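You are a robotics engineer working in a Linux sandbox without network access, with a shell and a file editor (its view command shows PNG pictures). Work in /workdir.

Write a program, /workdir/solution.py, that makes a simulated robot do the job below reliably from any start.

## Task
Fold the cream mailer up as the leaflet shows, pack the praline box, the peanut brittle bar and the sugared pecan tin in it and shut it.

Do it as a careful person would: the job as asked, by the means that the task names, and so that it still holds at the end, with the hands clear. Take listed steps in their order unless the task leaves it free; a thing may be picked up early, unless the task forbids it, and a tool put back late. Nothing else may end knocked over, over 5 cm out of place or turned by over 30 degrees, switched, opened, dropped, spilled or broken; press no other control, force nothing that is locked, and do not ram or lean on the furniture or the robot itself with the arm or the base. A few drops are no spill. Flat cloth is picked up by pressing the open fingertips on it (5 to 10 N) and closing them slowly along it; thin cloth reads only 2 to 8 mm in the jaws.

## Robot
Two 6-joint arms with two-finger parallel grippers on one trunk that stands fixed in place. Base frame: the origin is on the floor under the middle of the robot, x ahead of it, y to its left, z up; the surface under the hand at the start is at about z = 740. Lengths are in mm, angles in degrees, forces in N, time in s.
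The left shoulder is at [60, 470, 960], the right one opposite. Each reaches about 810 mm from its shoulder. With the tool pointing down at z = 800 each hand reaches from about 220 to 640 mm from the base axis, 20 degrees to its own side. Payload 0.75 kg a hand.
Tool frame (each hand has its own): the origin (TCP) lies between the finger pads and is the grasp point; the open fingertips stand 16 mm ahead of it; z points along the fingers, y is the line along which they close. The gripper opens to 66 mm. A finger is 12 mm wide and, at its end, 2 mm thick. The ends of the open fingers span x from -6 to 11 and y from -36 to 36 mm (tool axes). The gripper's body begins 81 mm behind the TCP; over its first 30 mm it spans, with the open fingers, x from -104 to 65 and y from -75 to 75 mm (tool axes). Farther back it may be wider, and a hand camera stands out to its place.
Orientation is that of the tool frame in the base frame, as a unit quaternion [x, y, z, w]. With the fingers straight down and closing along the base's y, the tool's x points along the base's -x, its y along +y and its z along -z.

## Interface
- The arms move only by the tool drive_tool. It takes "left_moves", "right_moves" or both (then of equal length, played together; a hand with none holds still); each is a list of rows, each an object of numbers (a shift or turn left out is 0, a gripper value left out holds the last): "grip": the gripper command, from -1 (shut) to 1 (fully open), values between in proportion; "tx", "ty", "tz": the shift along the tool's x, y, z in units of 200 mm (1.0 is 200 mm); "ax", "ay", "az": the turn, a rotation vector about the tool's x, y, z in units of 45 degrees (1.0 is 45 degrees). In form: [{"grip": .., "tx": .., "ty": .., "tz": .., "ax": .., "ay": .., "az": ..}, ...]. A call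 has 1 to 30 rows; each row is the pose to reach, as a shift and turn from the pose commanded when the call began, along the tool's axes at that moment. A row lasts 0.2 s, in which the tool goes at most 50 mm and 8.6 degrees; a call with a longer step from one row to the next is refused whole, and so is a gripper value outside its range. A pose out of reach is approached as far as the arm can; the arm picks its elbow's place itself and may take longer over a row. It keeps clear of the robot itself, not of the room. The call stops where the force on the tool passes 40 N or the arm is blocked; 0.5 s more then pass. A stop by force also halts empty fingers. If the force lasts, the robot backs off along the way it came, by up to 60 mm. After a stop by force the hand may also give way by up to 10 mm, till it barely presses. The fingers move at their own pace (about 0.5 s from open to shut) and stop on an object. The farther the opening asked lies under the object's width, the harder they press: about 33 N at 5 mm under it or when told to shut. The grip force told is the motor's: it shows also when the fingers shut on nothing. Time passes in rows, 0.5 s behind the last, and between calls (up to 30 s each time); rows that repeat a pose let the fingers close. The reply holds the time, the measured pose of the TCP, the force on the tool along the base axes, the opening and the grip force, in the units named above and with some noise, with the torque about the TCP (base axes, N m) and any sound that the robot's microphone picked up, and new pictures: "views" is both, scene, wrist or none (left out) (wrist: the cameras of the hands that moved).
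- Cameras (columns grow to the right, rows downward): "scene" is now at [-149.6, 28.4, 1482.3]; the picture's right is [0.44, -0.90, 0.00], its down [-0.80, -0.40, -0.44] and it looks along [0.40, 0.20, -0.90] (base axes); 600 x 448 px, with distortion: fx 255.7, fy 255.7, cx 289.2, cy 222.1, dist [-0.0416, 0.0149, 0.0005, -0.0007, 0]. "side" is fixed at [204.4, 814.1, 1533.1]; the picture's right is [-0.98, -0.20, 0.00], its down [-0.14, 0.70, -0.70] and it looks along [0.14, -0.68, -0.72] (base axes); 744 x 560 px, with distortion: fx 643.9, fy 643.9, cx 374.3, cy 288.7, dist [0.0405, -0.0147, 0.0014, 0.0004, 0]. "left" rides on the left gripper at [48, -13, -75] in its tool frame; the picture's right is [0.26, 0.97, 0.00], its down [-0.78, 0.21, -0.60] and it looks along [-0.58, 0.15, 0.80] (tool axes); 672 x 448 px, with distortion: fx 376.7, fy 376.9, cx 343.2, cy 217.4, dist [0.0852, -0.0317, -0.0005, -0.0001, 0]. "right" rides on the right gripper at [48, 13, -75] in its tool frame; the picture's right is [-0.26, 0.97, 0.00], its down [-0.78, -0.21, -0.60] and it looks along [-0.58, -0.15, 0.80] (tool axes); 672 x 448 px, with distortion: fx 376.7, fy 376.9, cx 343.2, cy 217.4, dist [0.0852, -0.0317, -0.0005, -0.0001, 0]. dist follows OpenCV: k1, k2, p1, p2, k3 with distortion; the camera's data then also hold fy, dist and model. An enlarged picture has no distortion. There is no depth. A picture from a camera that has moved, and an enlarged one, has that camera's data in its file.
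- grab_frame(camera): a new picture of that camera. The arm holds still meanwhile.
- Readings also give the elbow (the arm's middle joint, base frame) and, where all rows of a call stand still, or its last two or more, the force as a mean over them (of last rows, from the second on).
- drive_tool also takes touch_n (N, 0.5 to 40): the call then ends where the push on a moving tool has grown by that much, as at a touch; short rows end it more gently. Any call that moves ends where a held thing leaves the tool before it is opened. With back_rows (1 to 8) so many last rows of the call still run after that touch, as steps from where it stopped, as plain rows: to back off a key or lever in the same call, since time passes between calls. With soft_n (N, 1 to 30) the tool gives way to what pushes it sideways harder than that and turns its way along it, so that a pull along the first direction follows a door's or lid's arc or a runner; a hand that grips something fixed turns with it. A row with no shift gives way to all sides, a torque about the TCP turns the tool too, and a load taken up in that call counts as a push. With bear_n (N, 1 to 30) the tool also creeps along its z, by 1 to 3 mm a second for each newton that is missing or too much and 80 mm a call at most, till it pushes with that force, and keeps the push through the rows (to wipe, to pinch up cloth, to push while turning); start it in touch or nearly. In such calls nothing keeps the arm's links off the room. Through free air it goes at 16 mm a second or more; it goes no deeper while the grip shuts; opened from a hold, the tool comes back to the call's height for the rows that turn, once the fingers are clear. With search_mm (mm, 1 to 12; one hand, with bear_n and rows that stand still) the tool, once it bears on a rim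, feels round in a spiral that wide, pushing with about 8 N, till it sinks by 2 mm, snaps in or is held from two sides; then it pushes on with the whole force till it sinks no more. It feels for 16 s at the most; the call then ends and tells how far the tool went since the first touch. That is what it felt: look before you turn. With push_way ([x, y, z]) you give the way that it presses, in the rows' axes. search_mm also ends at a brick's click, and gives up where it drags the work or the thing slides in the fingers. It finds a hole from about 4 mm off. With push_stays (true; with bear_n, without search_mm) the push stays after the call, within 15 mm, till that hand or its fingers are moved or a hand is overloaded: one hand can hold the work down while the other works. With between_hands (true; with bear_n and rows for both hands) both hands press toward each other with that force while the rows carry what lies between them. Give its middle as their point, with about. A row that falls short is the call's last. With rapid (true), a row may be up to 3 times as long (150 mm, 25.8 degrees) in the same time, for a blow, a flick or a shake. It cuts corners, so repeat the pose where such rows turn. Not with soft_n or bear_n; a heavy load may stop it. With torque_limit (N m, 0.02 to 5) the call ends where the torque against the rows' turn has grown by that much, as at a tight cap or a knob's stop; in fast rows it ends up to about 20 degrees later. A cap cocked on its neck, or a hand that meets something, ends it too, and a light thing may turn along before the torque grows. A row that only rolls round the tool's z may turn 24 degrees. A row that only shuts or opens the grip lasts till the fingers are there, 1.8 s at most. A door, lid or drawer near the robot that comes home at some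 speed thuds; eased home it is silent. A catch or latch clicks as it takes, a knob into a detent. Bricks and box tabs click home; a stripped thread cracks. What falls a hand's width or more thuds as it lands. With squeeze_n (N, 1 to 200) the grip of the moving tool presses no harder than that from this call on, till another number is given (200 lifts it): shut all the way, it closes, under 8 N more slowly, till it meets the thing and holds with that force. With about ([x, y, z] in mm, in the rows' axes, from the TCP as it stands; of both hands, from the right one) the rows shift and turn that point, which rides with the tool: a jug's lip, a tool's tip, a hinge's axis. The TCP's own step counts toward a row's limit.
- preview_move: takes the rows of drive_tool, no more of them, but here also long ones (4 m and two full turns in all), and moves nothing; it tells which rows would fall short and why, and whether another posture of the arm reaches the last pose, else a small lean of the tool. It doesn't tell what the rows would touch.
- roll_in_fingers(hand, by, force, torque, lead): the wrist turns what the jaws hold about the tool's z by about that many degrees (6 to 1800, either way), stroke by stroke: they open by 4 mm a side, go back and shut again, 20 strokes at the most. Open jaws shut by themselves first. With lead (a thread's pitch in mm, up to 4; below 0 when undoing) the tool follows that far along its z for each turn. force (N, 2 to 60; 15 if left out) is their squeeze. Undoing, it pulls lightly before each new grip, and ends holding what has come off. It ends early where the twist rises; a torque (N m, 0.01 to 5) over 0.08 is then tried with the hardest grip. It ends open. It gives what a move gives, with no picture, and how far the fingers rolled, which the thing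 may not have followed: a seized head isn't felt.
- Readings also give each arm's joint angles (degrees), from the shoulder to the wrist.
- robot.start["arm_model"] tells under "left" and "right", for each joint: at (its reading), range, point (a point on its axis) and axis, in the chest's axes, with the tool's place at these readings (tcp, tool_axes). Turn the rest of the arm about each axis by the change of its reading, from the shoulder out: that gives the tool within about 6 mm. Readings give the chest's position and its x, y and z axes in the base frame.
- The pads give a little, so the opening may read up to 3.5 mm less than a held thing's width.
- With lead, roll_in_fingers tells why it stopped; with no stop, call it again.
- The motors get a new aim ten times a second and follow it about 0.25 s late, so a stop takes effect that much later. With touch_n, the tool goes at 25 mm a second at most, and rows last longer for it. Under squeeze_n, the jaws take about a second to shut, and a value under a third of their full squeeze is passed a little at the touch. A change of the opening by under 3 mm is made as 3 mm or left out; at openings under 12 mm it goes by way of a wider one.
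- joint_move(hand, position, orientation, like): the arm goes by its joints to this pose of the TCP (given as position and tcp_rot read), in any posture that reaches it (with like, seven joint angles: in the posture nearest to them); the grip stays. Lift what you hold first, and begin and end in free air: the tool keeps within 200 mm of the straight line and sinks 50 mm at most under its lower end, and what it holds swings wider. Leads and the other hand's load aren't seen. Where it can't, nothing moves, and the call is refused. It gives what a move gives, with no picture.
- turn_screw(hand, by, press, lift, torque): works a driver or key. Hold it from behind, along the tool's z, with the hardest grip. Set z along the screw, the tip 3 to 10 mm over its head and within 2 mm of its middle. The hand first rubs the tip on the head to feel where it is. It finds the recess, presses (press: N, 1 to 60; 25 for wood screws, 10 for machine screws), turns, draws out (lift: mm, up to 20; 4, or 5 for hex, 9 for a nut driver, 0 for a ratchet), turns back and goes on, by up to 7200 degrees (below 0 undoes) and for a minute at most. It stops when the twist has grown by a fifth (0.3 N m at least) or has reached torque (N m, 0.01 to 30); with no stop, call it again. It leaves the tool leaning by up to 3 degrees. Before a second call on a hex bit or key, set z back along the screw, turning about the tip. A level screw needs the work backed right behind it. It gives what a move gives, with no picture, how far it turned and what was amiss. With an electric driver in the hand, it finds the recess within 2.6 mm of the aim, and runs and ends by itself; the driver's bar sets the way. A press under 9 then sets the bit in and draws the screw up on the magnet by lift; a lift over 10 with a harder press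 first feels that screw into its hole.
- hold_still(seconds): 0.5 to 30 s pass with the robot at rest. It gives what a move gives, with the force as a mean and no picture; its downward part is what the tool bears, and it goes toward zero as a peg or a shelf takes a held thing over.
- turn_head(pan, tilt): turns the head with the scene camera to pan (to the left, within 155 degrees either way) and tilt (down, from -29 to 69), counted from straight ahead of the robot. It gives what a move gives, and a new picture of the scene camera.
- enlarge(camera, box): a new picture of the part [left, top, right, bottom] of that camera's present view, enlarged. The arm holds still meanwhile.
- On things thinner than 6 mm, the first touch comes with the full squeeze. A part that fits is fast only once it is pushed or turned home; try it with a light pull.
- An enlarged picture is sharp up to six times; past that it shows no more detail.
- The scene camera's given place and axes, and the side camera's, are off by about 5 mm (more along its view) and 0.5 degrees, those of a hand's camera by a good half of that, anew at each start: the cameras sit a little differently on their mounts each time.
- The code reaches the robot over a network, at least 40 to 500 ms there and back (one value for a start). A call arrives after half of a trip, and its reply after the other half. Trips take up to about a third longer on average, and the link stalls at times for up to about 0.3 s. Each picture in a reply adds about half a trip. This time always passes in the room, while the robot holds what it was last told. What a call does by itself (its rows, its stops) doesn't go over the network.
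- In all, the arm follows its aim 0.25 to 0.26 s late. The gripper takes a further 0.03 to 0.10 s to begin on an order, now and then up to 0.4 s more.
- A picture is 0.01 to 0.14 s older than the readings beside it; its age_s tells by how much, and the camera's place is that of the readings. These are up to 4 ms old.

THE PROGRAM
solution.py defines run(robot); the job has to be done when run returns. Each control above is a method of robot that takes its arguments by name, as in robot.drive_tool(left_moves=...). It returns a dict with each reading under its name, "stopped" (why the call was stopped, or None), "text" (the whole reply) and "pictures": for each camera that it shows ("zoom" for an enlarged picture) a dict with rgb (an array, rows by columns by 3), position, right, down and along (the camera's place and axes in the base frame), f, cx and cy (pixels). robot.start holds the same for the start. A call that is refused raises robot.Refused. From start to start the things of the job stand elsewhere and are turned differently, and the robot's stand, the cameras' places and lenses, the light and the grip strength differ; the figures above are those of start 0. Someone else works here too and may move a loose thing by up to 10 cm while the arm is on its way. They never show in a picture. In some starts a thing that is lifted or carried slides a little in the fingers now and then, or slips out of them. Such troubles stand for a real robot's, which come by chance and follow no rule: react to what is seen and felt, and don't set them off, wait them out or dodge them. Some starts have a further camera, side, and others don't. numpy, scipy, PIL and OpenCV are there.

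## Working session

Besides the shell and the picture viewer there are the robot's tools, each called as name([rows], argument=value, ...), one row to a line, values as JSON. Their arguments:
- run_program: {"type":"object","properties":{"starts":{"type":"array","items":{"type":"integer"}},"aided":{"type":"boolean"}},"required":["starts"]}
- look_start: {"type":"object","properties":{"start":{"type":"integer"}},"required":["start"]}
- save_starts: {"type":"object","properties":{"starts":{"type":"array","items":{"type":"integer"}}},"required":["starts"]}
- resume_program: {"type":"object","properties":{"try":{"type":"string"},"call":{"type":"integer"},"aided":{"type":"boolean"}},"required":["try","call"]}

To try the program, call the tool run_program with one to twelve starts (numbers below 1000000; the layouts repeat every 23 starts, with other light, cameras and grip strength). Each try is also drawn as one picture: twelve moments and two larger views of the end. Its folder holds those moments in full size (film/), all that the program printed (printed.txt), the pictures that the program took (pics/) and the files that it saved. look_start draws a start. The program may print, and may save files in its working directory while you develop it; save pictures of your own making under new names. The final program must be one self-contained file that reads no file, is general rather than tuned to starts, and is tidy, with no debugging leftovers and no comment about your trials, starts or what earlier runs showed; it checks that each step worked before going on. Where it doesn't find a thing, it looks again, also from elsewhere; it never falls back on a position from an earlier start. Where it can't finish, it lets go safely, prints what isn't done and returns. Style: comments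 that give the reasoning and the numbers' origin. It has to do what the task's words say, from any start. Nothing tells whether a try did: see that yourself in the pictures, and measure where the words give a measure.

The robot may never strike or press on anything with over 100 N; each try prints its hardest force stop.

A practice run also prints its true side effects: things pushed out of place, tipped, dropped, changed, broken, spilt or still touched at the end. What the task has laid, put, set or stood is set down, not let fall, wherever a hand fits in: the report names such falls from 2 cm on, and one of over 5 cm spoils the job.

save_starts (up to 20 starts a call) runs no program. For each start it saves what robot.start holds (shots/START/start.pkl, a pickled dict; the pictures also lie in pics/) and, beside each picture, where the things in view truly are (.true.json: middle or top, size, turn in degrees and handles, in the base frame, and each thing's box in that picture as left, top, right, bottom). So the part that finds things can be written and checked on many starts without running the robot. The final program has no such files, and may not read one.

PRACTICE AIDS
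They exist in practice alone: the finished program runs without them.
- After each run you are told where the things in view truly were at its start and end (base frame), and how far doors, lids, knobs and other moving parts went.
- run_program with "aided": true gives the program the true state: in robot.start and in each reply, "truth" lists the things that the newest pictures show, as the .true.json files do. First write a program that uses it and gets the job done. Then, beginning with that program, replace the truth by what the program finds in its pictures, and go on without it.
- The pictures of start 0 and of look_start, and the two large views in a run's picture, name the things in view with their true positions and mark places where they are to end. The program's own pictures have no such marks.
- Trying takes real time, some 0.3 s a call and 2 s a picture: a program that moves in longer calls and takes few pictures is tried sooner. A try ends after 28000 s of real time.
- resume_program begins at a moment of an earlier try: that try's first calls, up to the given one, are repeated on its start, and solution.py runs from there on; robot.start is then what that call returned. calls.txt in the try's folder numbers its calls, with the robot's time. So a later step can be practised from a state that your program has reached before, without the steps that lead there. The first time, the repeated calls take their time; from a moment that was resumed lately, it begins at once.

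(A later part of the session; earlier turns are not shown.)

```bash
cd /workdir; mkdir -p tmp; python3 - <<'E'
import json,glob,pickle
import numpy as np, cv2
ims=[];ims2=[]
for s in range(23):
    th={}
    for f in glob.glob(f'shots/{s}/pics/*.true.json'):
        for t in json.load(open(f))['things']: th[t['name']]=t
    d=pickle.load(open(f'shots/{s}/start.pkl','rb'))
    print(s,'side' in d['pictures'],' | '.join(f"{n.split()[-1]} {t['centre']} {t['yaw']}" for n,t in th.items() if 'moves' not in t and 'centre' in t))
    if 'side' in d['pictures']: ims.append(cv2.resize(d['pictures']['side']['rgb'],(496,373),interpolation=cv2.INTER_AREA))
    ims2.append(d['pictures']['scene']['rgb'])
cv2.imwrite('tmp/a.png',np.vstack([np.hstack(ims[i:i+4]) for i in (0,4,8)])[...,::-1])
cv2.imwrite('tmp/b.png',np.vstack([np.hstack(ims2[i:i+3]) for i in (0,3)])[...,::-1])
E
```

```text
0 True mailer [423.0, 87.0, 741.0] 103.0 | box [403.0, 437.0, 748.0] 63.0 | bar [350.0, -135.0, 748.0] -164.0 | tin [234.0, -153.0, 748.0] -90.0
1 True mailer [366.0, -117.0, 741.0] -70.0 | box [508.0, 364.0, 748.0] 168.0 | bar [544.0, -358.0, 748.0] 175.0 | tin [301.0, -341.0, 748.0] -105.0
2 True mailer [393.0, 25.0, 741.0] -55.0 | box [512.0, 268.0, 748.0] -62.0 | bar [635.0, -218.0, 748.0] 145.0 | tin [400.0, -270.0, 748.0] -157.0
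3 True mailer [372.0, 39.0, 741.0] -96.0 | box [592.0, 386.0, 748.0] 170.0 | bar [656.0, -143.0, 748.0] 159.0 | tin [379.0, -303.0, 748.0] -49.0
4 True mailer [353.0, -24.0, 741.0] -94.0 | box [559.0, 249.0, 748.0] 8.0 | bar [391.0, -324.0, 748.0] 33.0 | tin [629.0, -235.0, 748.0] 49.0
5 True mailer [356.0, 12.0, 741.0] -109.0 | box [561.0, 233.0, 748.0] 77.0 | bar [530.0, -249.0, 748.0] 124.0 | tin [449.0, -355.0, 748.0] 42.0
6 True mailer [323.0, 45.0, 741.0] -109.0 | box [503.0, 301.0, 748.0] -162.0 | bar [404.0, -244.0, 748.0] -141.0 | tin [536.0, -156.0, 748.0] -4.0
7 True mailer [337.0, -65.0, 741.0] -52.0 | box [584.0, 300.0, 748.0] 10.0 | bar [504.0, -276.0, 748.0] 68.0 | tin [394.0, -312.0, 748.0] 43.0
8 True mailer [345.0, -20.0, 741.0] -82.0 | box [389.0, 372.0, 748.0] 133.0 | bar [514.0, -241.0, 748.0] -21.0 | tin [386.0, -298.0, 748.0] -5.0
9 True mailer [379.0, -192.0, 741.0] -64.0 | box [528.0, 174.0, 748.0] -74.0 | bar [637.0, -479.0, 748.0] 50.0 | tin [351.0, -407.0, 748.0] 122.0
10 True mailer [348.0, 99.0, 741.0] -91.0 | box [539.0, 322.0, 748.0] 32.0 | bar [482.0, -112.0, 748.0] -41.0 | tin [449.0, -289.0, 748.0] -160.0
11 True mailer [367.0, -64.0, 741.0] -98.0 | box [527.0, 266.0, 748.0] -148.0 | bar [430.0, -359.0, 748.0] 113.0 | tin [616.0, -286.0, 748.0] -58.0
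12 True mailer [362.0, -49.0, 741.0] -104.0 | box [536.0, 155.0, 748.0] -32.0 | bar [440.0, -444.0, 748.0] -101.0 | tin [513.0, -302.0, 748.0] 0.0
13 True mailer [370.0, 71.0, 741.0] -88.0 | box [413.0, 461.0, 748.0] 78.0 | bar [644.0, -88.0, 748.0] -5.0 | tin [520.0, -260.0, 748.0] -15.0
14 True mailer [335.0, -12.0, 741.0] -97.0 | box [636.0, 209.0, 748.0] 131.0 | bar [440.0, -290.0, 748.0] -29.0 | tin [400.0, -395.0, 748.0] 89.0
15 True mailer [421.0, -22.0, 742.0] 31.0 | box [407.0, 278.0, 748.0] 45.0 | bar [431.0, -278.0, 748.0] 109.0 | tin [423.0, -422.0, 748.0] -123.0
16 True mailer [350.0, 92.0, 741.0] -168.0 | box [578.0, 393.0, 748.0] 176.0 | bar [430.0, -236.0, 748.0] 171.0 | tin [266.0, -235.0, 748.0] -44.0
17 True mailer [331.0, -211.0, 741.0] -110.0 | box [546.0, 229.0, 748.0] -71.0 | bar [353.0, -421.0, 748.0] 97.0 | tin [518.0, -454.0, 748.0] 78.0
18 True mailer [455.0, -163.0, 741.0] 139.0 | box [414.0, 184.0, 748.0] 24.0 | bar [451.0, -441.0, 748.0] -73.0 | tin [286.0, -382.0, 748.0] 117.0
19 True mailer [378.0, 30.0, 741.0] -102.0 | box [515.0, 326.0, 748.0] -179.0 | bar [486.0, -223.0, 748.0] 97.0 | tin [458.0, -336.0, 748.0] -88.0
20 True mailer [307.0, 28.0, 741.0] -81.0 | box [495.0, 367.0, 748.0] 44.0 | bar [456.0, -190.0, 748.0] -2.0 | tin [553.0, -302.0, 748.0] 68.0
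21 True mailer [298.0, -169.0, 741.0] -127.0 | box [295.0, 252.0, 748.0] 66.0 | bar [411.0, -469.0, 748.0] 98.0 | tin [281.0, -463.0, 748.0] 180.0
22 True mailer [323.0, 11.0, 741.0] -100.0 | box [552.0, 235.0, 748.0] -106.0 | bar [444.0, -261.0, 748.0] 33.0 | tin [249.0, -363.0, 748.0] -26.0
```

View /workdir/tmp/a.png

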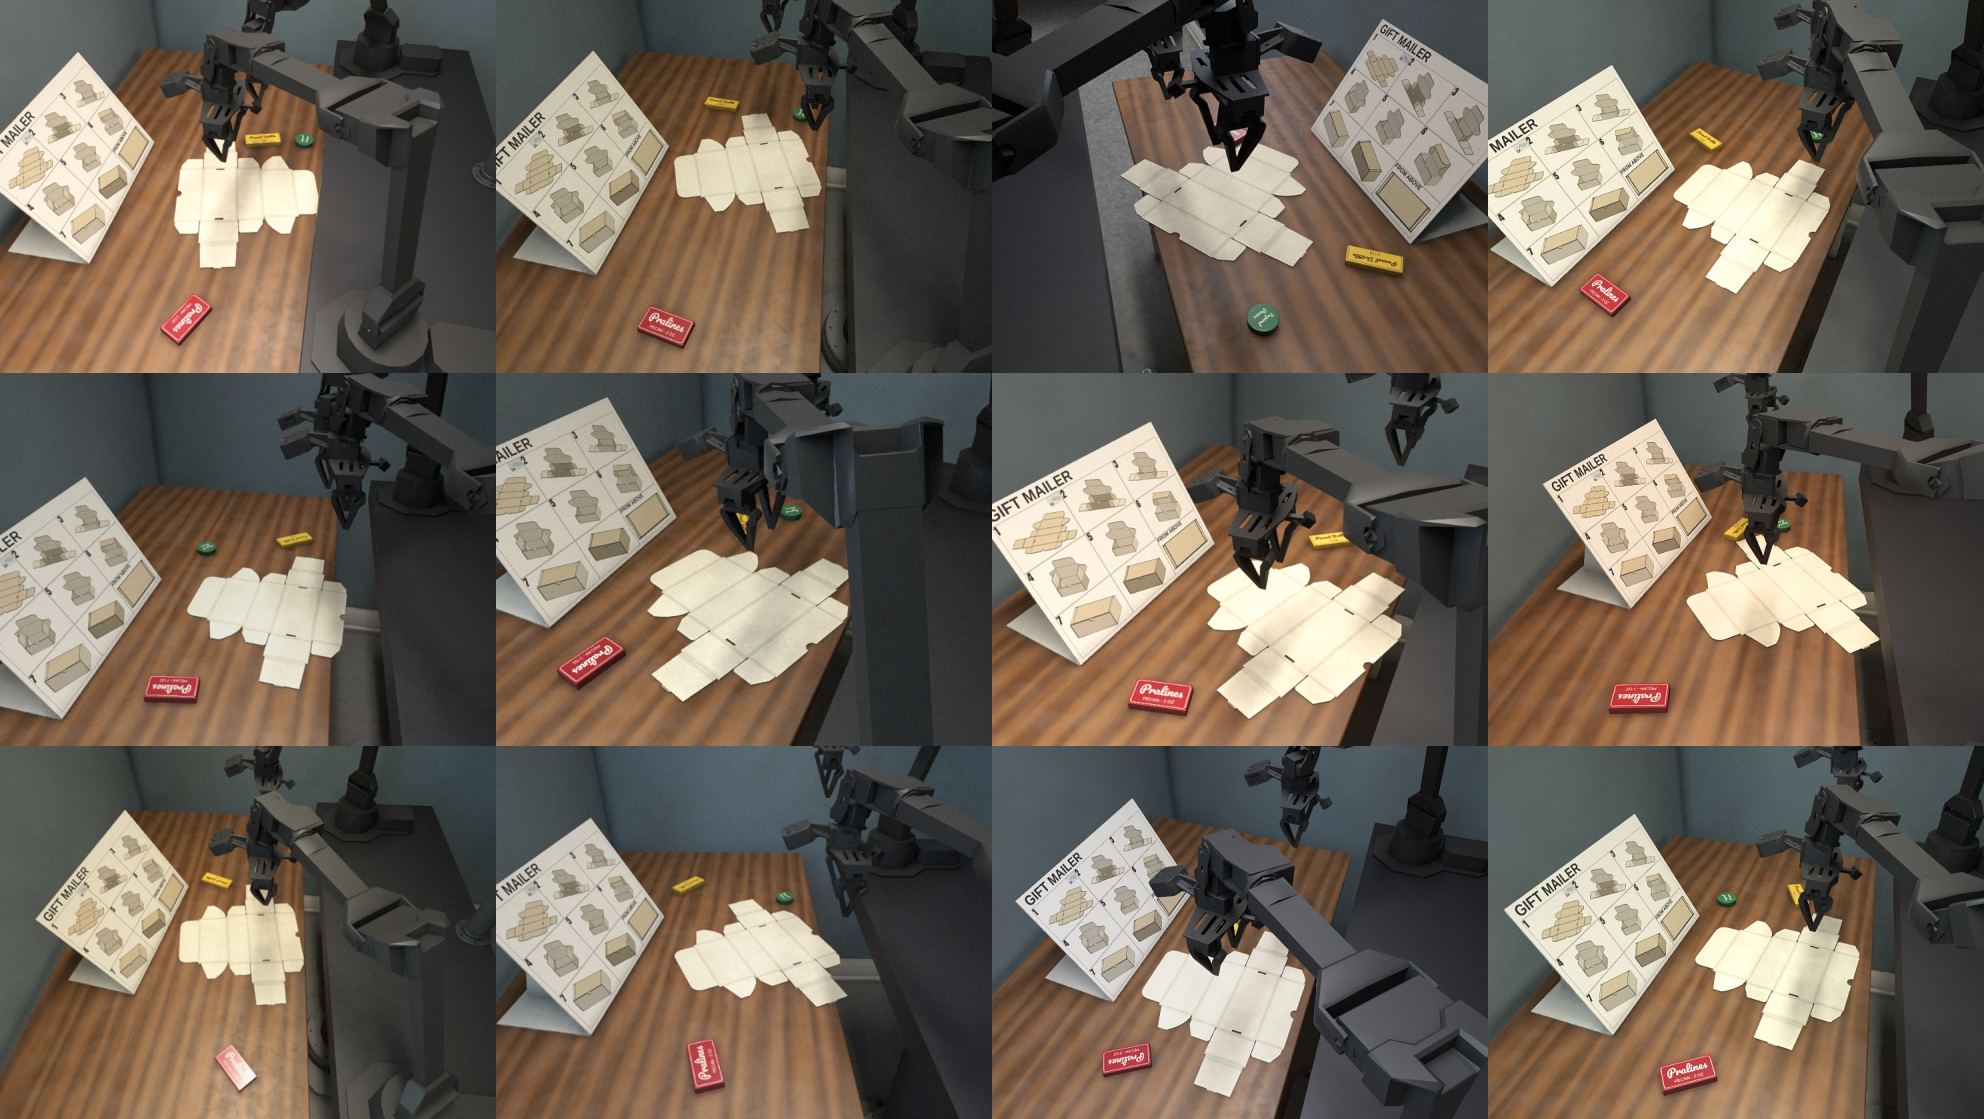

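```bash
cd /workdir; cat > solution.py <<'E'
import numpy as np, pickle
def run(robot):
    print([m for m in dir(robot) if not m.startswith('_')])
    r=robot.joint_move(hand='left',position=[300,560,1050],orientation=[0,1,0,0]); print(r['text'])
    r=robot.joint_move(hand='right',position=[300,-560,1050],orientation=[0,1,0,0]); print(r['text'])
    r=robot.turn_head(pan=0,tilt=45); print(r['text'])
    p=r['pictures']['scene']
    def px(X):
        d=np.array(X)-p['position']; z=d@p['along']
        return p['cx']+p['f']*(d@p['right'])/z, p['cy']+p['f']*(d@p['down'])/z
    u,v=px([800,0,880])
    r=robot.enlarge(camera='scene',box=[int(u-80),int(v-60),int(u+80),int(v+60)]); print(r['text']); print({k:v for k,v in r['pictures']['zoom'].items() if k!='rgb'},r['pictures']['zoom']['rgb'].shape)
    u,v=px([400,-20,740])
    r=robot.enlarge(camera='scene',box=[int(u-80),int(v-60),int(u+80),int(v+60)]); print(r['text'])
    print(r.get('truth'))
    r=robot.grab_frame(camera='side')
    r=robot.enlarge(camera='side',box=[0,150,260,520]); print(r['text'])
E
```

```text
(no output)
```

run_program(starts=[4], aided=true)

```text
start 4: the program ran to its end; ended at 7 s after 7 calls; force stops 0; side effects: none; picture: runs/003_start4/film.png
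truly, at the start (base frame, mm): cream mailer middle [353.0, -24.0, 741.0], turned -94.0 degrees; praline box middle [559.0, 249.0, 748.0], turned 8.0 degrees; cream mailer inside top [357.0, -25.0, 743.0], turned -94.0 degrees; peanut brittle bar middle [391.0, -324.0, 748.0], turned 33.0 degrees; sugared pecan tin middle [629.0, -235.0, 748.0], turned 49.0 degrees; cream mailer right outer wall middle [345.0, -149.0, 741.0], turned to -0.0 degrees (shut 90.0, open 0.0); cream mailer right wall top middle [343.0, -184.0, 741.0], turned to -0.0 degrees (shut 90.0, open 0.0); cream mailer right front ear middle [273.0, -128.0, 741.0], turned to -0.0 degrees (shut 90.0, open 0.0); cream mailer right inner wall middle [341.0, -218.0, 741.0], turned to -0.0 degrees (shut 90.0, open 0.0); cream mailer right back ear middle [420.0, -138.0, 741.0], turned to 0.0 degrees (shut 90.0, open 0.0); cream mailer left front ear middle [287.0, 89.0, 741.0], turned to -0.0 degrees (shut 90.0, open 0.0); cream mailer front wall middle [278.0, -20.0, 741.0], turned to -0.0 degrees (shut 90.0, open 0.0); cream mailer left outer wall middle [361.0, 100.0, 741.0], turned to -0.0 degrees (shut 90.0, open 0.0); cream mailer left wall top middle [363.0, 135.0, 741.0], turned to -0.0 degrees (shut 90.0, open 0.0); cream mailer back wall middle [429.0, -29.0, 741.0], turned to -0.0 degrees (shut 90.0, open 0.0); cream mailer left inner wall middle [366.0, 169.0, 741.0], turned to -0.0 degrees (shut 90.0, open 0.0)
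truly, at the end (base frame, mm): cream mailer middle [353.0, -24.0, 741.0], turned -94.0 degrees; praline box middle [559.0, 249.0, 748.0], turned 8.0 degrees; cream mailer inside top [357.0, -25.0, 743.0], turned -94.0 degrees; peanut brittle bar middle [391.0, -324.0, 748.0], turned 33.0 degrees; sugared pecan tin middle [629.0, -235.0, 748.0], turned 49.0 degrees
truly, parts that move: cream mailer right outer wall turns from 90 (shut) to 0 (open) degrees: -0 at the start, -0 to -0 on the way, -0 at the end; cream mailer right wall top turns from 90 (shut) to 0 (open) degrees: -0 at the start, -0 to -0 on the way, -0 at the end; cream mailer right front ear turns from 90 (shut) to 0 (open) degrees: -0 at the start, -0 to -0 on the way, -0 at the end; cream mailer right inner wall turns from 90 (shut) to 0 (open) degrees: -0 at the start, -0 to -0 on the way, -0 at the end; cream mailer right back ear turns from 90 (shut) to 0 (open) degrees: 0 at the start, 0 to 0 on the way, 0 at the end; cream mailer left front ear turns from 90 (shut) to 0 (open) degrees: -0 at the start, -0 to -0 on the way, -0 at the end; cream mailer front wall turns from 90 (shut) to 0 (open) degrees: -0 at the start, -0 to -0 on the way, -0 at the end; cream mailer left outer wall turns from 90 (shut) to 0 (open) degrees: -0 at the start, -0 to -0 on the way, -0 at the end
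.2, 1046.1]
left_tcp_rot: [0.001, 1.0, -0.004, -0.008]
left_contact_force: [3.9, 0.7, 2.2]
left_torque: [-0.05, 0.01, 0.06]
left_width: 65.9
left_grasp_force: 0.1
left_joint angles: [-20.5, -18.6, 0.0, 111.9, 0.1, 87.7, -20.6]
left_elbow: [22.9, 456.0, 1263.1]
right_position: [301.8, -559.6, 1045.7]
right_tcp_rot: [-0.002, 1.0, 0.003, -0.006]
right_contact_force: [5.3, -0.9, 2.6]
right_torque: [0.0, -0.01, -0.08]
right_width: 65.9
right_grasp_force: 0.1
right_joint angles: [-20.4, -18.6, 0.0, 112.0, 0.1, 87.4, -20.6]
right_elbow: [23.0, -456.0, 1263.0]
chest position: [0.0, 0.0, 960.0]
chest axes: [[1.0, 0.0, 0.0], [0.0, 1.0, 0.0], [0.0, 0.0, 1.0]]
head pan, tilt: [4.0, 47.5]
t: 5.7
left_position: [300.6, 559.2, 1046.0]
left_tcp_rot: [0.001, 1.0, -0.004, -0.008]
left_contact_force: [3.9, 0.3, 1.6]
left_torque: [-0.03, 0.06, 0.09]
left_width: 65.9
left_grasp_force: 0.1
left_joint angles: [-20.5, -18.6, 0.0, 112.0, 0.1, 87.7, -20.6]
left_elbow: [22.9, 456.0, 1263.1]
right_position: [301.6, -559.5, 1045.5]
right_tcp_rot: [-0.002, 1.0, 0.003, -0.006]
right_contact_force: [3.8, -0.1, 1.3]
right_torque: [-0.02, 0.0, -0.06]
right_width: 65.9
right_grasp_force: 0.0
right_joint angles: [-20.4, -18.6, 0.0, 112.1, 0.1, 87.4, -20.7]
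right_elbow: [23.0, -456.0, 1263.0]
chest position: [0.0, 0.0, 960.0]
chest axes: [[1.0, 0.0, 0.0], [0.0, 1.0, 0.0], [0.0, 0.0, 1.0]]
head pan, tilt: [0.0, 45.0]
3.68 times; it has an f, cx and cy of its own
{'position': array([-1.2320e+02,  1.0000e-01,  1.5065e+03]), 'right': array([ 7.e-04, -1.e+00,  0.e+00]), 'down': array([-7.073e-01, -5.000e-04, -7.069e-01]), 'along': array([ 7.069e-01,  5.000e-04, -7.073e-01]), 'f': 978.8, 'cx': 300.4, 'cy': 413.9, 'age_s': 0.024} (447, 600, 3)
3.69 times; it has an f, cx and cy of its own
[{'name': 'cream mailer', 'centre': [353.0, -24.0, 741.0], 'size': [186.0, 88.0, 3.0], 'yaw': -94.0, 'tilt': 0, 'foot_top_z': [740.0, 743.0]}, {'name': 'praline box', 'centre': [559.0, 249.0, 748.0], 'size': [95.0, 50.0, 16.0], 'yaw': 8.0, 'tilt': 0, 'foot_top_z': [740.0, 756.0]}, {'name': 'cream mailer inside', 'top': [357.0, -25.0, 743.0], 'size': [142.0, 61.0], 'yaw': -94.0}, {'name': 'peanut brittle bar', 'centre': [391.0, -324.0, 748.0], 'size': [100.0, 40.0, 16.0], 'yaw': 33.0, 'tilt': 0, 'foot_top_z': [740.0, 756.0]}, {'name': 'sugared pecan tin', 'centre': [629.0, -235.0, 748.0], 'size': [53.0, 53.0, 16.0], 'yaw': 49.0, 'tilt': 0, 'foot_top_z': [740.0, 756.0]}]
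1.53 times; it has an f, cx and cy of its own
```

```bash
cd /workdir; ls -R runs/003_start4; cat runs/003_start4/calls.txt; head -5 runs/003_start4/printed.txt; python3 - <<'E'
import cv2,glob,numpy as np
fs=sorted(glob.glob('runs/003_start4/pics/*.png')); print(fs)
ims=[cv2.imread(f) for f in fs if 'zoom' in f]
print([i.shape for i in ims])
cv2.imwrite('tmp/a.png',np.hstack([cv2.resize(i,None,fx=1.6,fy=1.6,interpolation=cv2.INTER_CUBIC) for i in ims[:2]]))
E
```

```text
runs/003_start4:
calls.txt
film
film.png
pics
printed.txt
solution.py

runs/003_start4/film:
00_0s.png
01_0s.png
02_0s.png
03_6s.png
04_6s.png
05_6s.png
06_6s.png
07_6s.png
08_6s.png
09_7s.png
10_7s.png
11_7s.png

runs/003_start4/pics:
000_left.json
000_left.png
000_right.json
000_right.png
000_scene.json
000_scene.png
000_side.json
000_side.png
003_scene.json
003_scene.png
004_zoom.json
004_zoom.png
005_zoom.json
005_zoom.png
006_side.json
006_side.png
007_zoom.json
007_zoom.png
1 2.4 s joint_move
2 4.6 s joint_move
3 5.7 s turn_head
4 5.9 s enlarge
5 6.1 s enlarge
6 6.2 s grab_frame
7 6.4 s enlarge
['Refused', 'start']
t: 2.4
left_position: [301.1, 559.3, 1046.5]
left_tcp_rot: [0.001, 1.0, -0.004, -0.008]
left_contact_force: [3.3, -0.3, 2.4]
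['runs/003_start4/pics/000_left.png', 'runs/003_start4/pics/000_right.png', 'runs/003_start4/pics/000_scene.png', 'runs/003_start4/pics/000_side.png', 'runs/003_start4/pics/003_scene.png', 'runs/003_start4/pics/004_zoom.png', 'runs/003_start4/pics/005_zoom.png', 'runs/003_start4/pics/006_side.png', 'runs/003_start4/pics/007_zoom.png']
[(447, 600, 3), (447, 600, 3), (564, 744, 3)]
```

View /workdir/tmp/a.png

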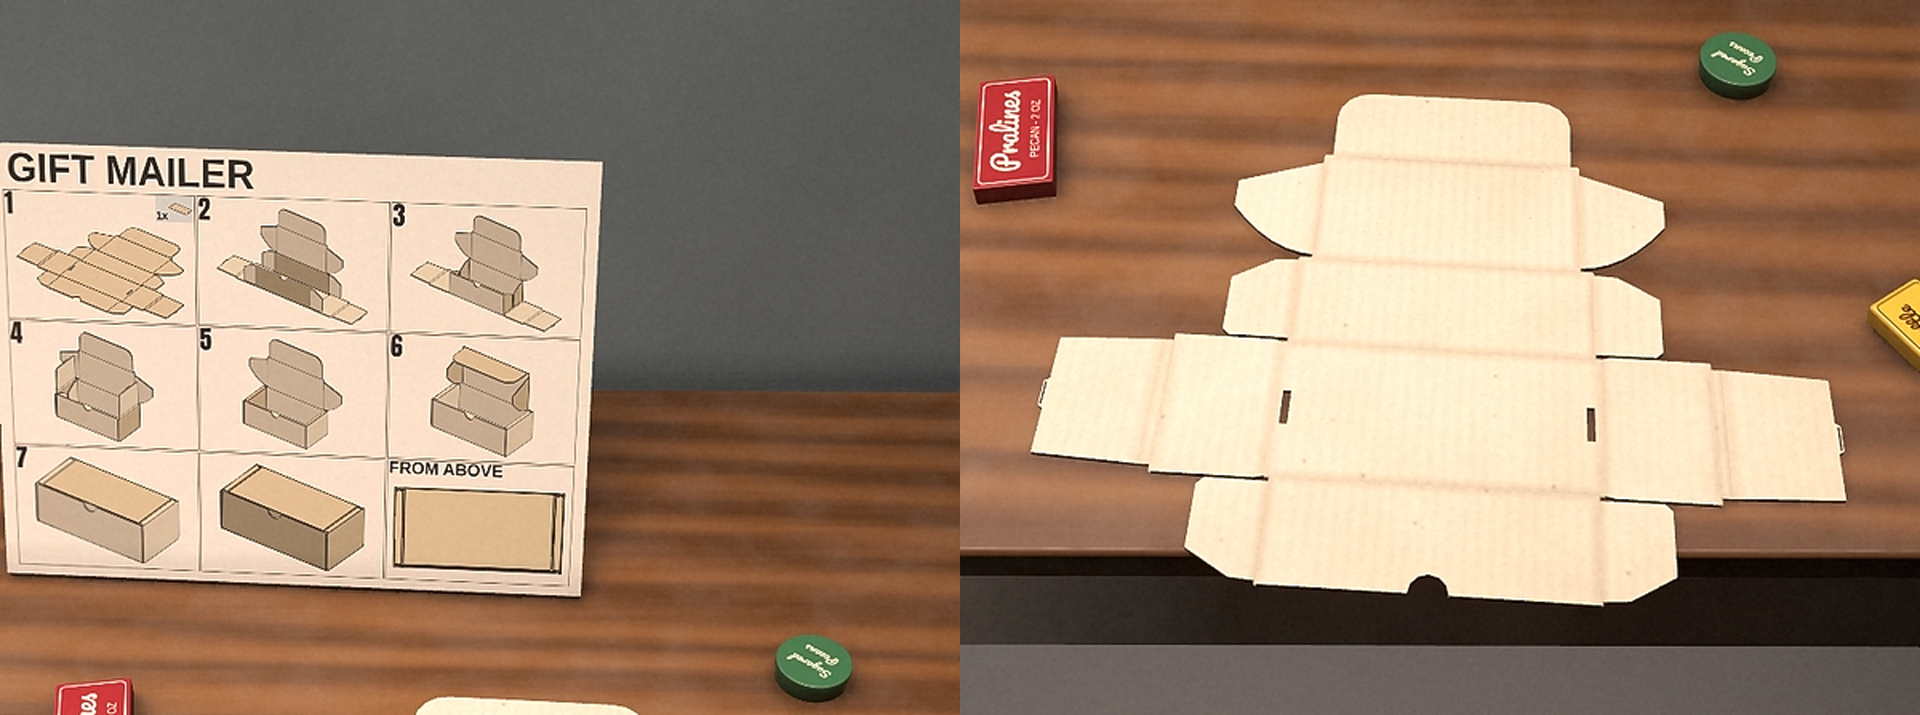

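View /workdir/runs/003_start4/film.png

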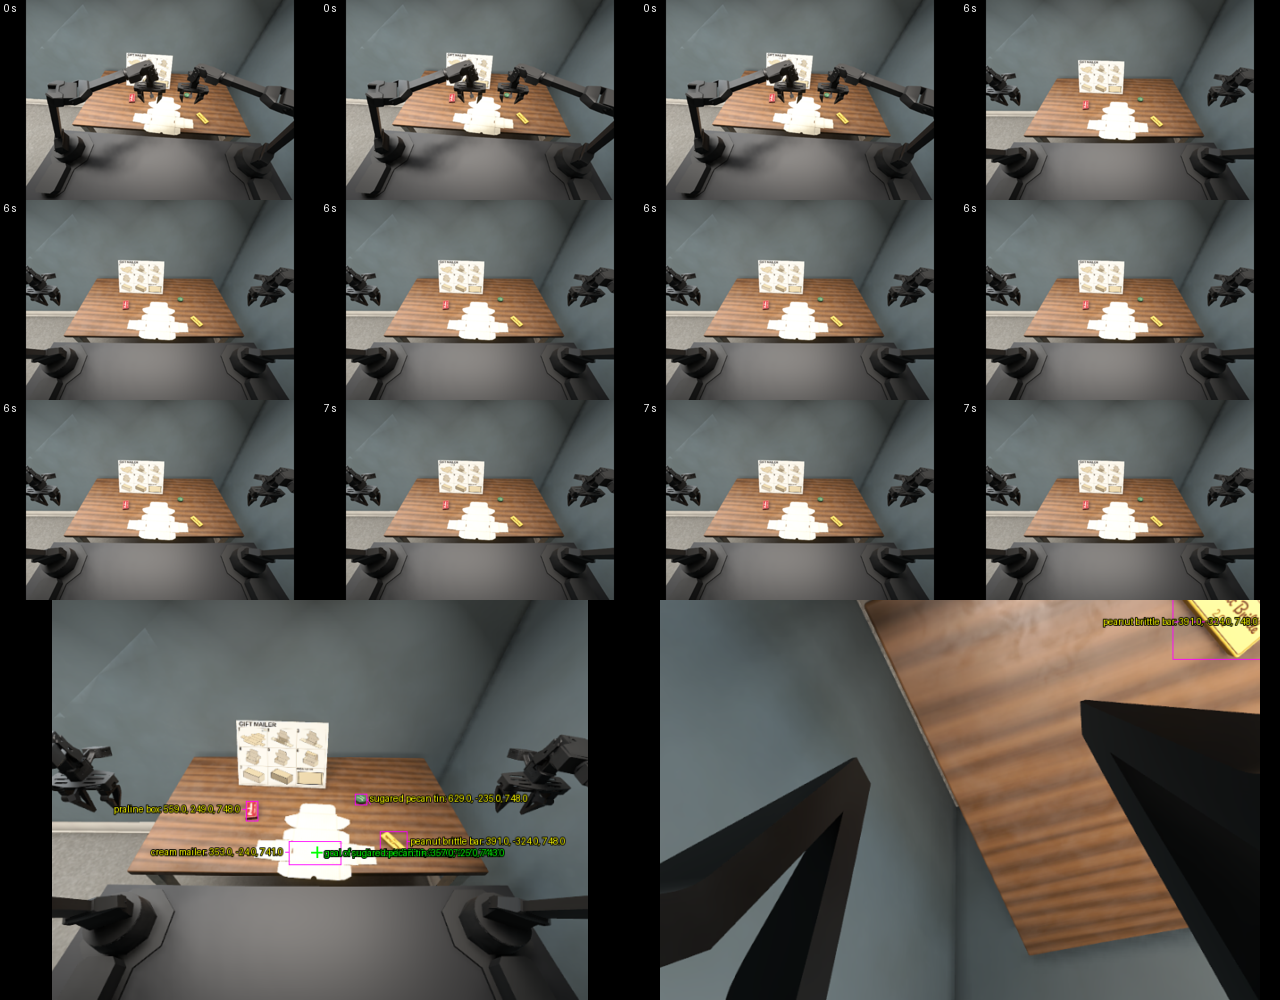

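```bash
cd /workdir; cat > solution.py <<'E'
import numpy as np, pickle
from scipy.spatial.transform import Rotation as Rot
def run(robot):
    log=[]
    r=robot.joint_move(hand='left',position=[300,560,1050],orientation=[0,1,0,0])
    r=robot.joint_move(hand='right',position=[300,-560,1050],orientation=[0,1,0,0])
    r=robot.turn_head(pan=0,tilt=50)
    p=r['pictures']['scene']; log.append(r)
    def zoom(X,w=50):
        d=np.array(X)-p['position']; z=d@p['along']
        u,v=p['cx']+p['f']*(d@p['right'])/z, p['cy']+p['f']*(d@p['down'])/z
        r=robot.enlarge(camera='scene',box=[int(u-w),int(v-w*.75),int(u+w),int(v+w*.75)]); log.append(r)
    zoom([830,130,870],58)
    for X in ([350,90,740],[350,-140,740],[520,-30,740]): zoom(X)
    def q(z,y):
        z=np.array(z,float);z/=np.linalg.norm(z);y=np.array(y,float);y-=z*(y@z);y/=np.linalg.norm(y)
        return Rot.from_matrix(np.c_[np.cross(y,z),y,z]).as_quat().tolist()
    P=np.array([250,-20,1080.])
    view=P+[0,70,0]-p['position']; view/=np.linalg.norm(view)
    for y in (view,np.cross([0,-1,0],view)):
      try:
        r=robot.joint_move(hand='left',position=P.tolist(),orientation=q([0,-1,0],y)); print(r['text'][:400])
        for g in (1,-1):
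            r=robot.drive_tool(left_moves=[{'grip':g}]*3,views='wrist'); log.append(r)
            zoom(P+[0,70,0],70)
        zoom(P+[0,30,0],40)
      except robot.Refused as e: print(e)
    pickle.dump(log,open('log.pkl','wb'))
E
```

```text
(no output)
```

run_program(starts=[4], aided=true)

```text
start 4: the program ran to its end; ended at 21 s after 19 calls; force stops 0; side effects: none; picture: runs/004_start4/film.png
truly, at the start (base frame, mm): cream mailer middle [353.0, -24.0, 741.0], turned -94.0 degrees; praline box middle [559.0, 249.0, 748.0], turned 8.0 degrees; cream mailer inside top [357.0, -25.0, 743.0], turned -94.0 degrees; peanut brittle bar middle [391.0, -324.0, 748.0], turned 33.0 degrees; sugared pecan tin middle [629.0, -235.0, 748.0], turned 49.0 degrees; cream mailer right outer wall middle [345.0, -149.0, 741.0], turned to -0.0 degrees (shut 90.0, open 0.0); cream mailer right wall top middle [343.0, -184.0, 741.0], turned to -0.0 degrees (shut 90.0, open 0.0); cream mailer right front ear middle [273.0, -128.0, 741.0], turned to -0.0 degrees (shut 90.0, open 0.0); cream mailer right inner wall middle [341.0, -218.0, 741.0], turned to -0.0 degrees (shut 90.0, open 0.0); cream mailer right back ear middle [420.0, -138.0, 741.0], turned to 0.0 degrees (shut 90.0, open 0.0); cream mailer left front ear middle [287.0, 89.0, 741.0], turned to -0.0 degrees (shut 90.0, open 0.0); cream mailer front wall middle [278.0, -20.0, 741.0], turned to -0.0 degrees (shut 90.0, open 0.0); cream mailer left outer wall middle [361.0, 100.0, 741.0], turned to -0.0 degrees (shut 90.0, open 0.0); cream mailer left wall top middle [363.0, 135.0, 741.0], turned to -0.0 degrees (shut 90.0, open 0.0); cream mailer back wall middle [429.0, -29.0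, 741.0], turned to -0.0 degrees (shut 90.0, open 0.0); cream mailer left inner wall middle [366.0, 169.0, 741.0], turned to -0.0 degrees (shut 90.0, open 0.0)
truly, at the end (base frame, mm): cream mailer middle [353.0, -24.0, 741.0], turned -94.0 degrees; praline box middle [559.0, 249.0, 748.0], turned 8.0 degrees; cream mailer inside top [357.0, -25.0, 743.0], turned -94.0 degrees; peanut brittle bar middle [391.0, -324.0, 748.0], turned 33.0 degrees; sugared pecan tin middle [629.0, -235.0, 748.0], turned 49.0 degrees; cream mailer front wall middle [278.0, -20.0, 741.0], turned to -0.0 degrees (shut 90.0, open 0.0); cream mailer left front ear middle [287.0, 89.0, 741.0], turned to -0.0 degrees (shut 90.0, open 0.0); cream mailer right front ear middle [273.0, -128.0, 741.0], turned to -0.0 degrees (shut 90.0, open 0.0); cream mailer left outer wall middle [361.0, 100.0, 741.0], turned to -0.0 degrees (shut 90.0, open 0.0); cream mailer right outer wall middle [345.0, -149.0, 741.0], turned to -0.0 degrees (shut 90.0, open 0.0); cream mailer back wall middle [429.0, -29.0, 741.0], turned to -0.0 degrees (shut 90.0, open 0.0); cream mailer left wall top middle [363.0, 135.0, 741.0], turned to -0.0 degrees (shut 90.0, open 0.0); cream mailer right wall top middle [343.0, -184.0, 741.0], turned to -0.0 degrees (shut 90.0, open 0.0); cream mailer left back ear middle [434.0, 80.0, 741.0], turned to 0.0 degrees (shut 90.0, open 0.0); cream mailer right back ear middle [420.0, -138.0, 741.0], turned to 0.0 degrees (shut 90.0, open 0.0); cream mailer left inner wall middle [366.0, 169.0, 741.0], turned to -0.0 degrees (shut 90.0, open 0.0)
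truly, parts that move: cream mailer right outer wall turns from 90 (shut) to 0 (open) degrees: -0 at the start, -0 to -0 on the way, -0 at the end; cream mailer right wall top turns from 90 (shut) to 0 (open) degrees: -0 at the start, -0 to -0 on the way, -0 at the end; cream mailer right front ear turns from 90 (shut) to 0 (open) degrees: -0 at the start, -0 to -0 on the way, -0 at the end; cream mailer right inner wall turns from 90 (shut) to 0 (open) degrees: -0 at the start, -0 to -0 on the way, -0 at the end; cream mailer right back ear turns from 90 (shut) to 0 (open) degrees: 0 at the start, 0 to 0 on the way, 0 at the end; cream mailer left front ear turns from 90 (shut) to 0 (open) degrees: -0 at the start, -0 to -0 on the way, -0 at the end; cream mailer front wall turns from 90 (shut) to 0 (open) degrees: -0 at the start, -0 to -0 on the way, -0 at the end; cream mailer left outer wall turns from 90 (shut) to 0 (open) degrees: -0 at the start, -0 to -0 on the way, -0 at the end
t: 9.8
left_position: [251.5, -19.9, 1075.5]
left_tcp_rot: [0.254, 0.663, -0.658, 0.251]
left_contact_force: [1.1, -0.2, 1.9]
left_torque: [-0.03, 0.03, -0.07]
left_width: 65.9
left_grasp_force: 0.0
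left_joint angles: [56.5, 8.2, 0.0, 116.6, 130.2, 46.6, -93.0]
left_elbow: [116.0, 384.9, 1248.1]
right_position: [300.8, -559.2, 1045.0]
right_tcp_rot: [-0.002, 1.0, 0.003, -0.008]
right_contact_force
t: 17.6
left_position: [251.2, -20.0, 1072.6]
left_tcp_rot: [0.649, 0.288, -0.281, 0.646]
left_contact_force: [-0.6, -1.2, 1.6]
left_torque: [0.03, -0.06, 0.07]
left_width: 0.0
left_grasp_force: 25.7
left_joint angles: [56.8, 8.3, 0.0, 117.1, 131.5, 46.3, 175.0]
left_elbow: [116.0, 384.9, 1248.1]
right_position: [300.2, -559.4, 1044.9]
right_tcp_rot: [-0.002, 1.0, 0.003, -0.008]
right_contact_forc
```

```bash
cd /workdir; python3 - <<'E'
import cv2,glob,numpy as np
fs=sorted(glob.glob('runs/004_start4/pics/*.png')); print([f[-12:] for f in fs])
ims=[cv2.resize(cv2.imread(f),(600,448)) for f in fs if 'zoom' in f]
cv2.imwrite('tmp/a.png',np.vstack([np.hstack(ims[4:7]),np.hstack(ims[7:10])]))
cv2.imwrite('tmp/b.png',cv2.resize(ims[0],None,fx=2.2,fy=2.2,interpolation=cv2.INTER_CUBIC))
E
```

```text
['000_left.png', '00_right.png', '00_scene.png', '000_side.png', '03_scene.png', '004_zoom.png', '005_zoom.png', '006_zoom.png', '007_zoom.png', '009_left.png', '011_zoom.png', '012_left.png', '013_zoom.png', '014_zoom.png', '017_left.png', '018_zoom.png', '019_left.png', '020_zoom.png', '021_zoom.png']
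```

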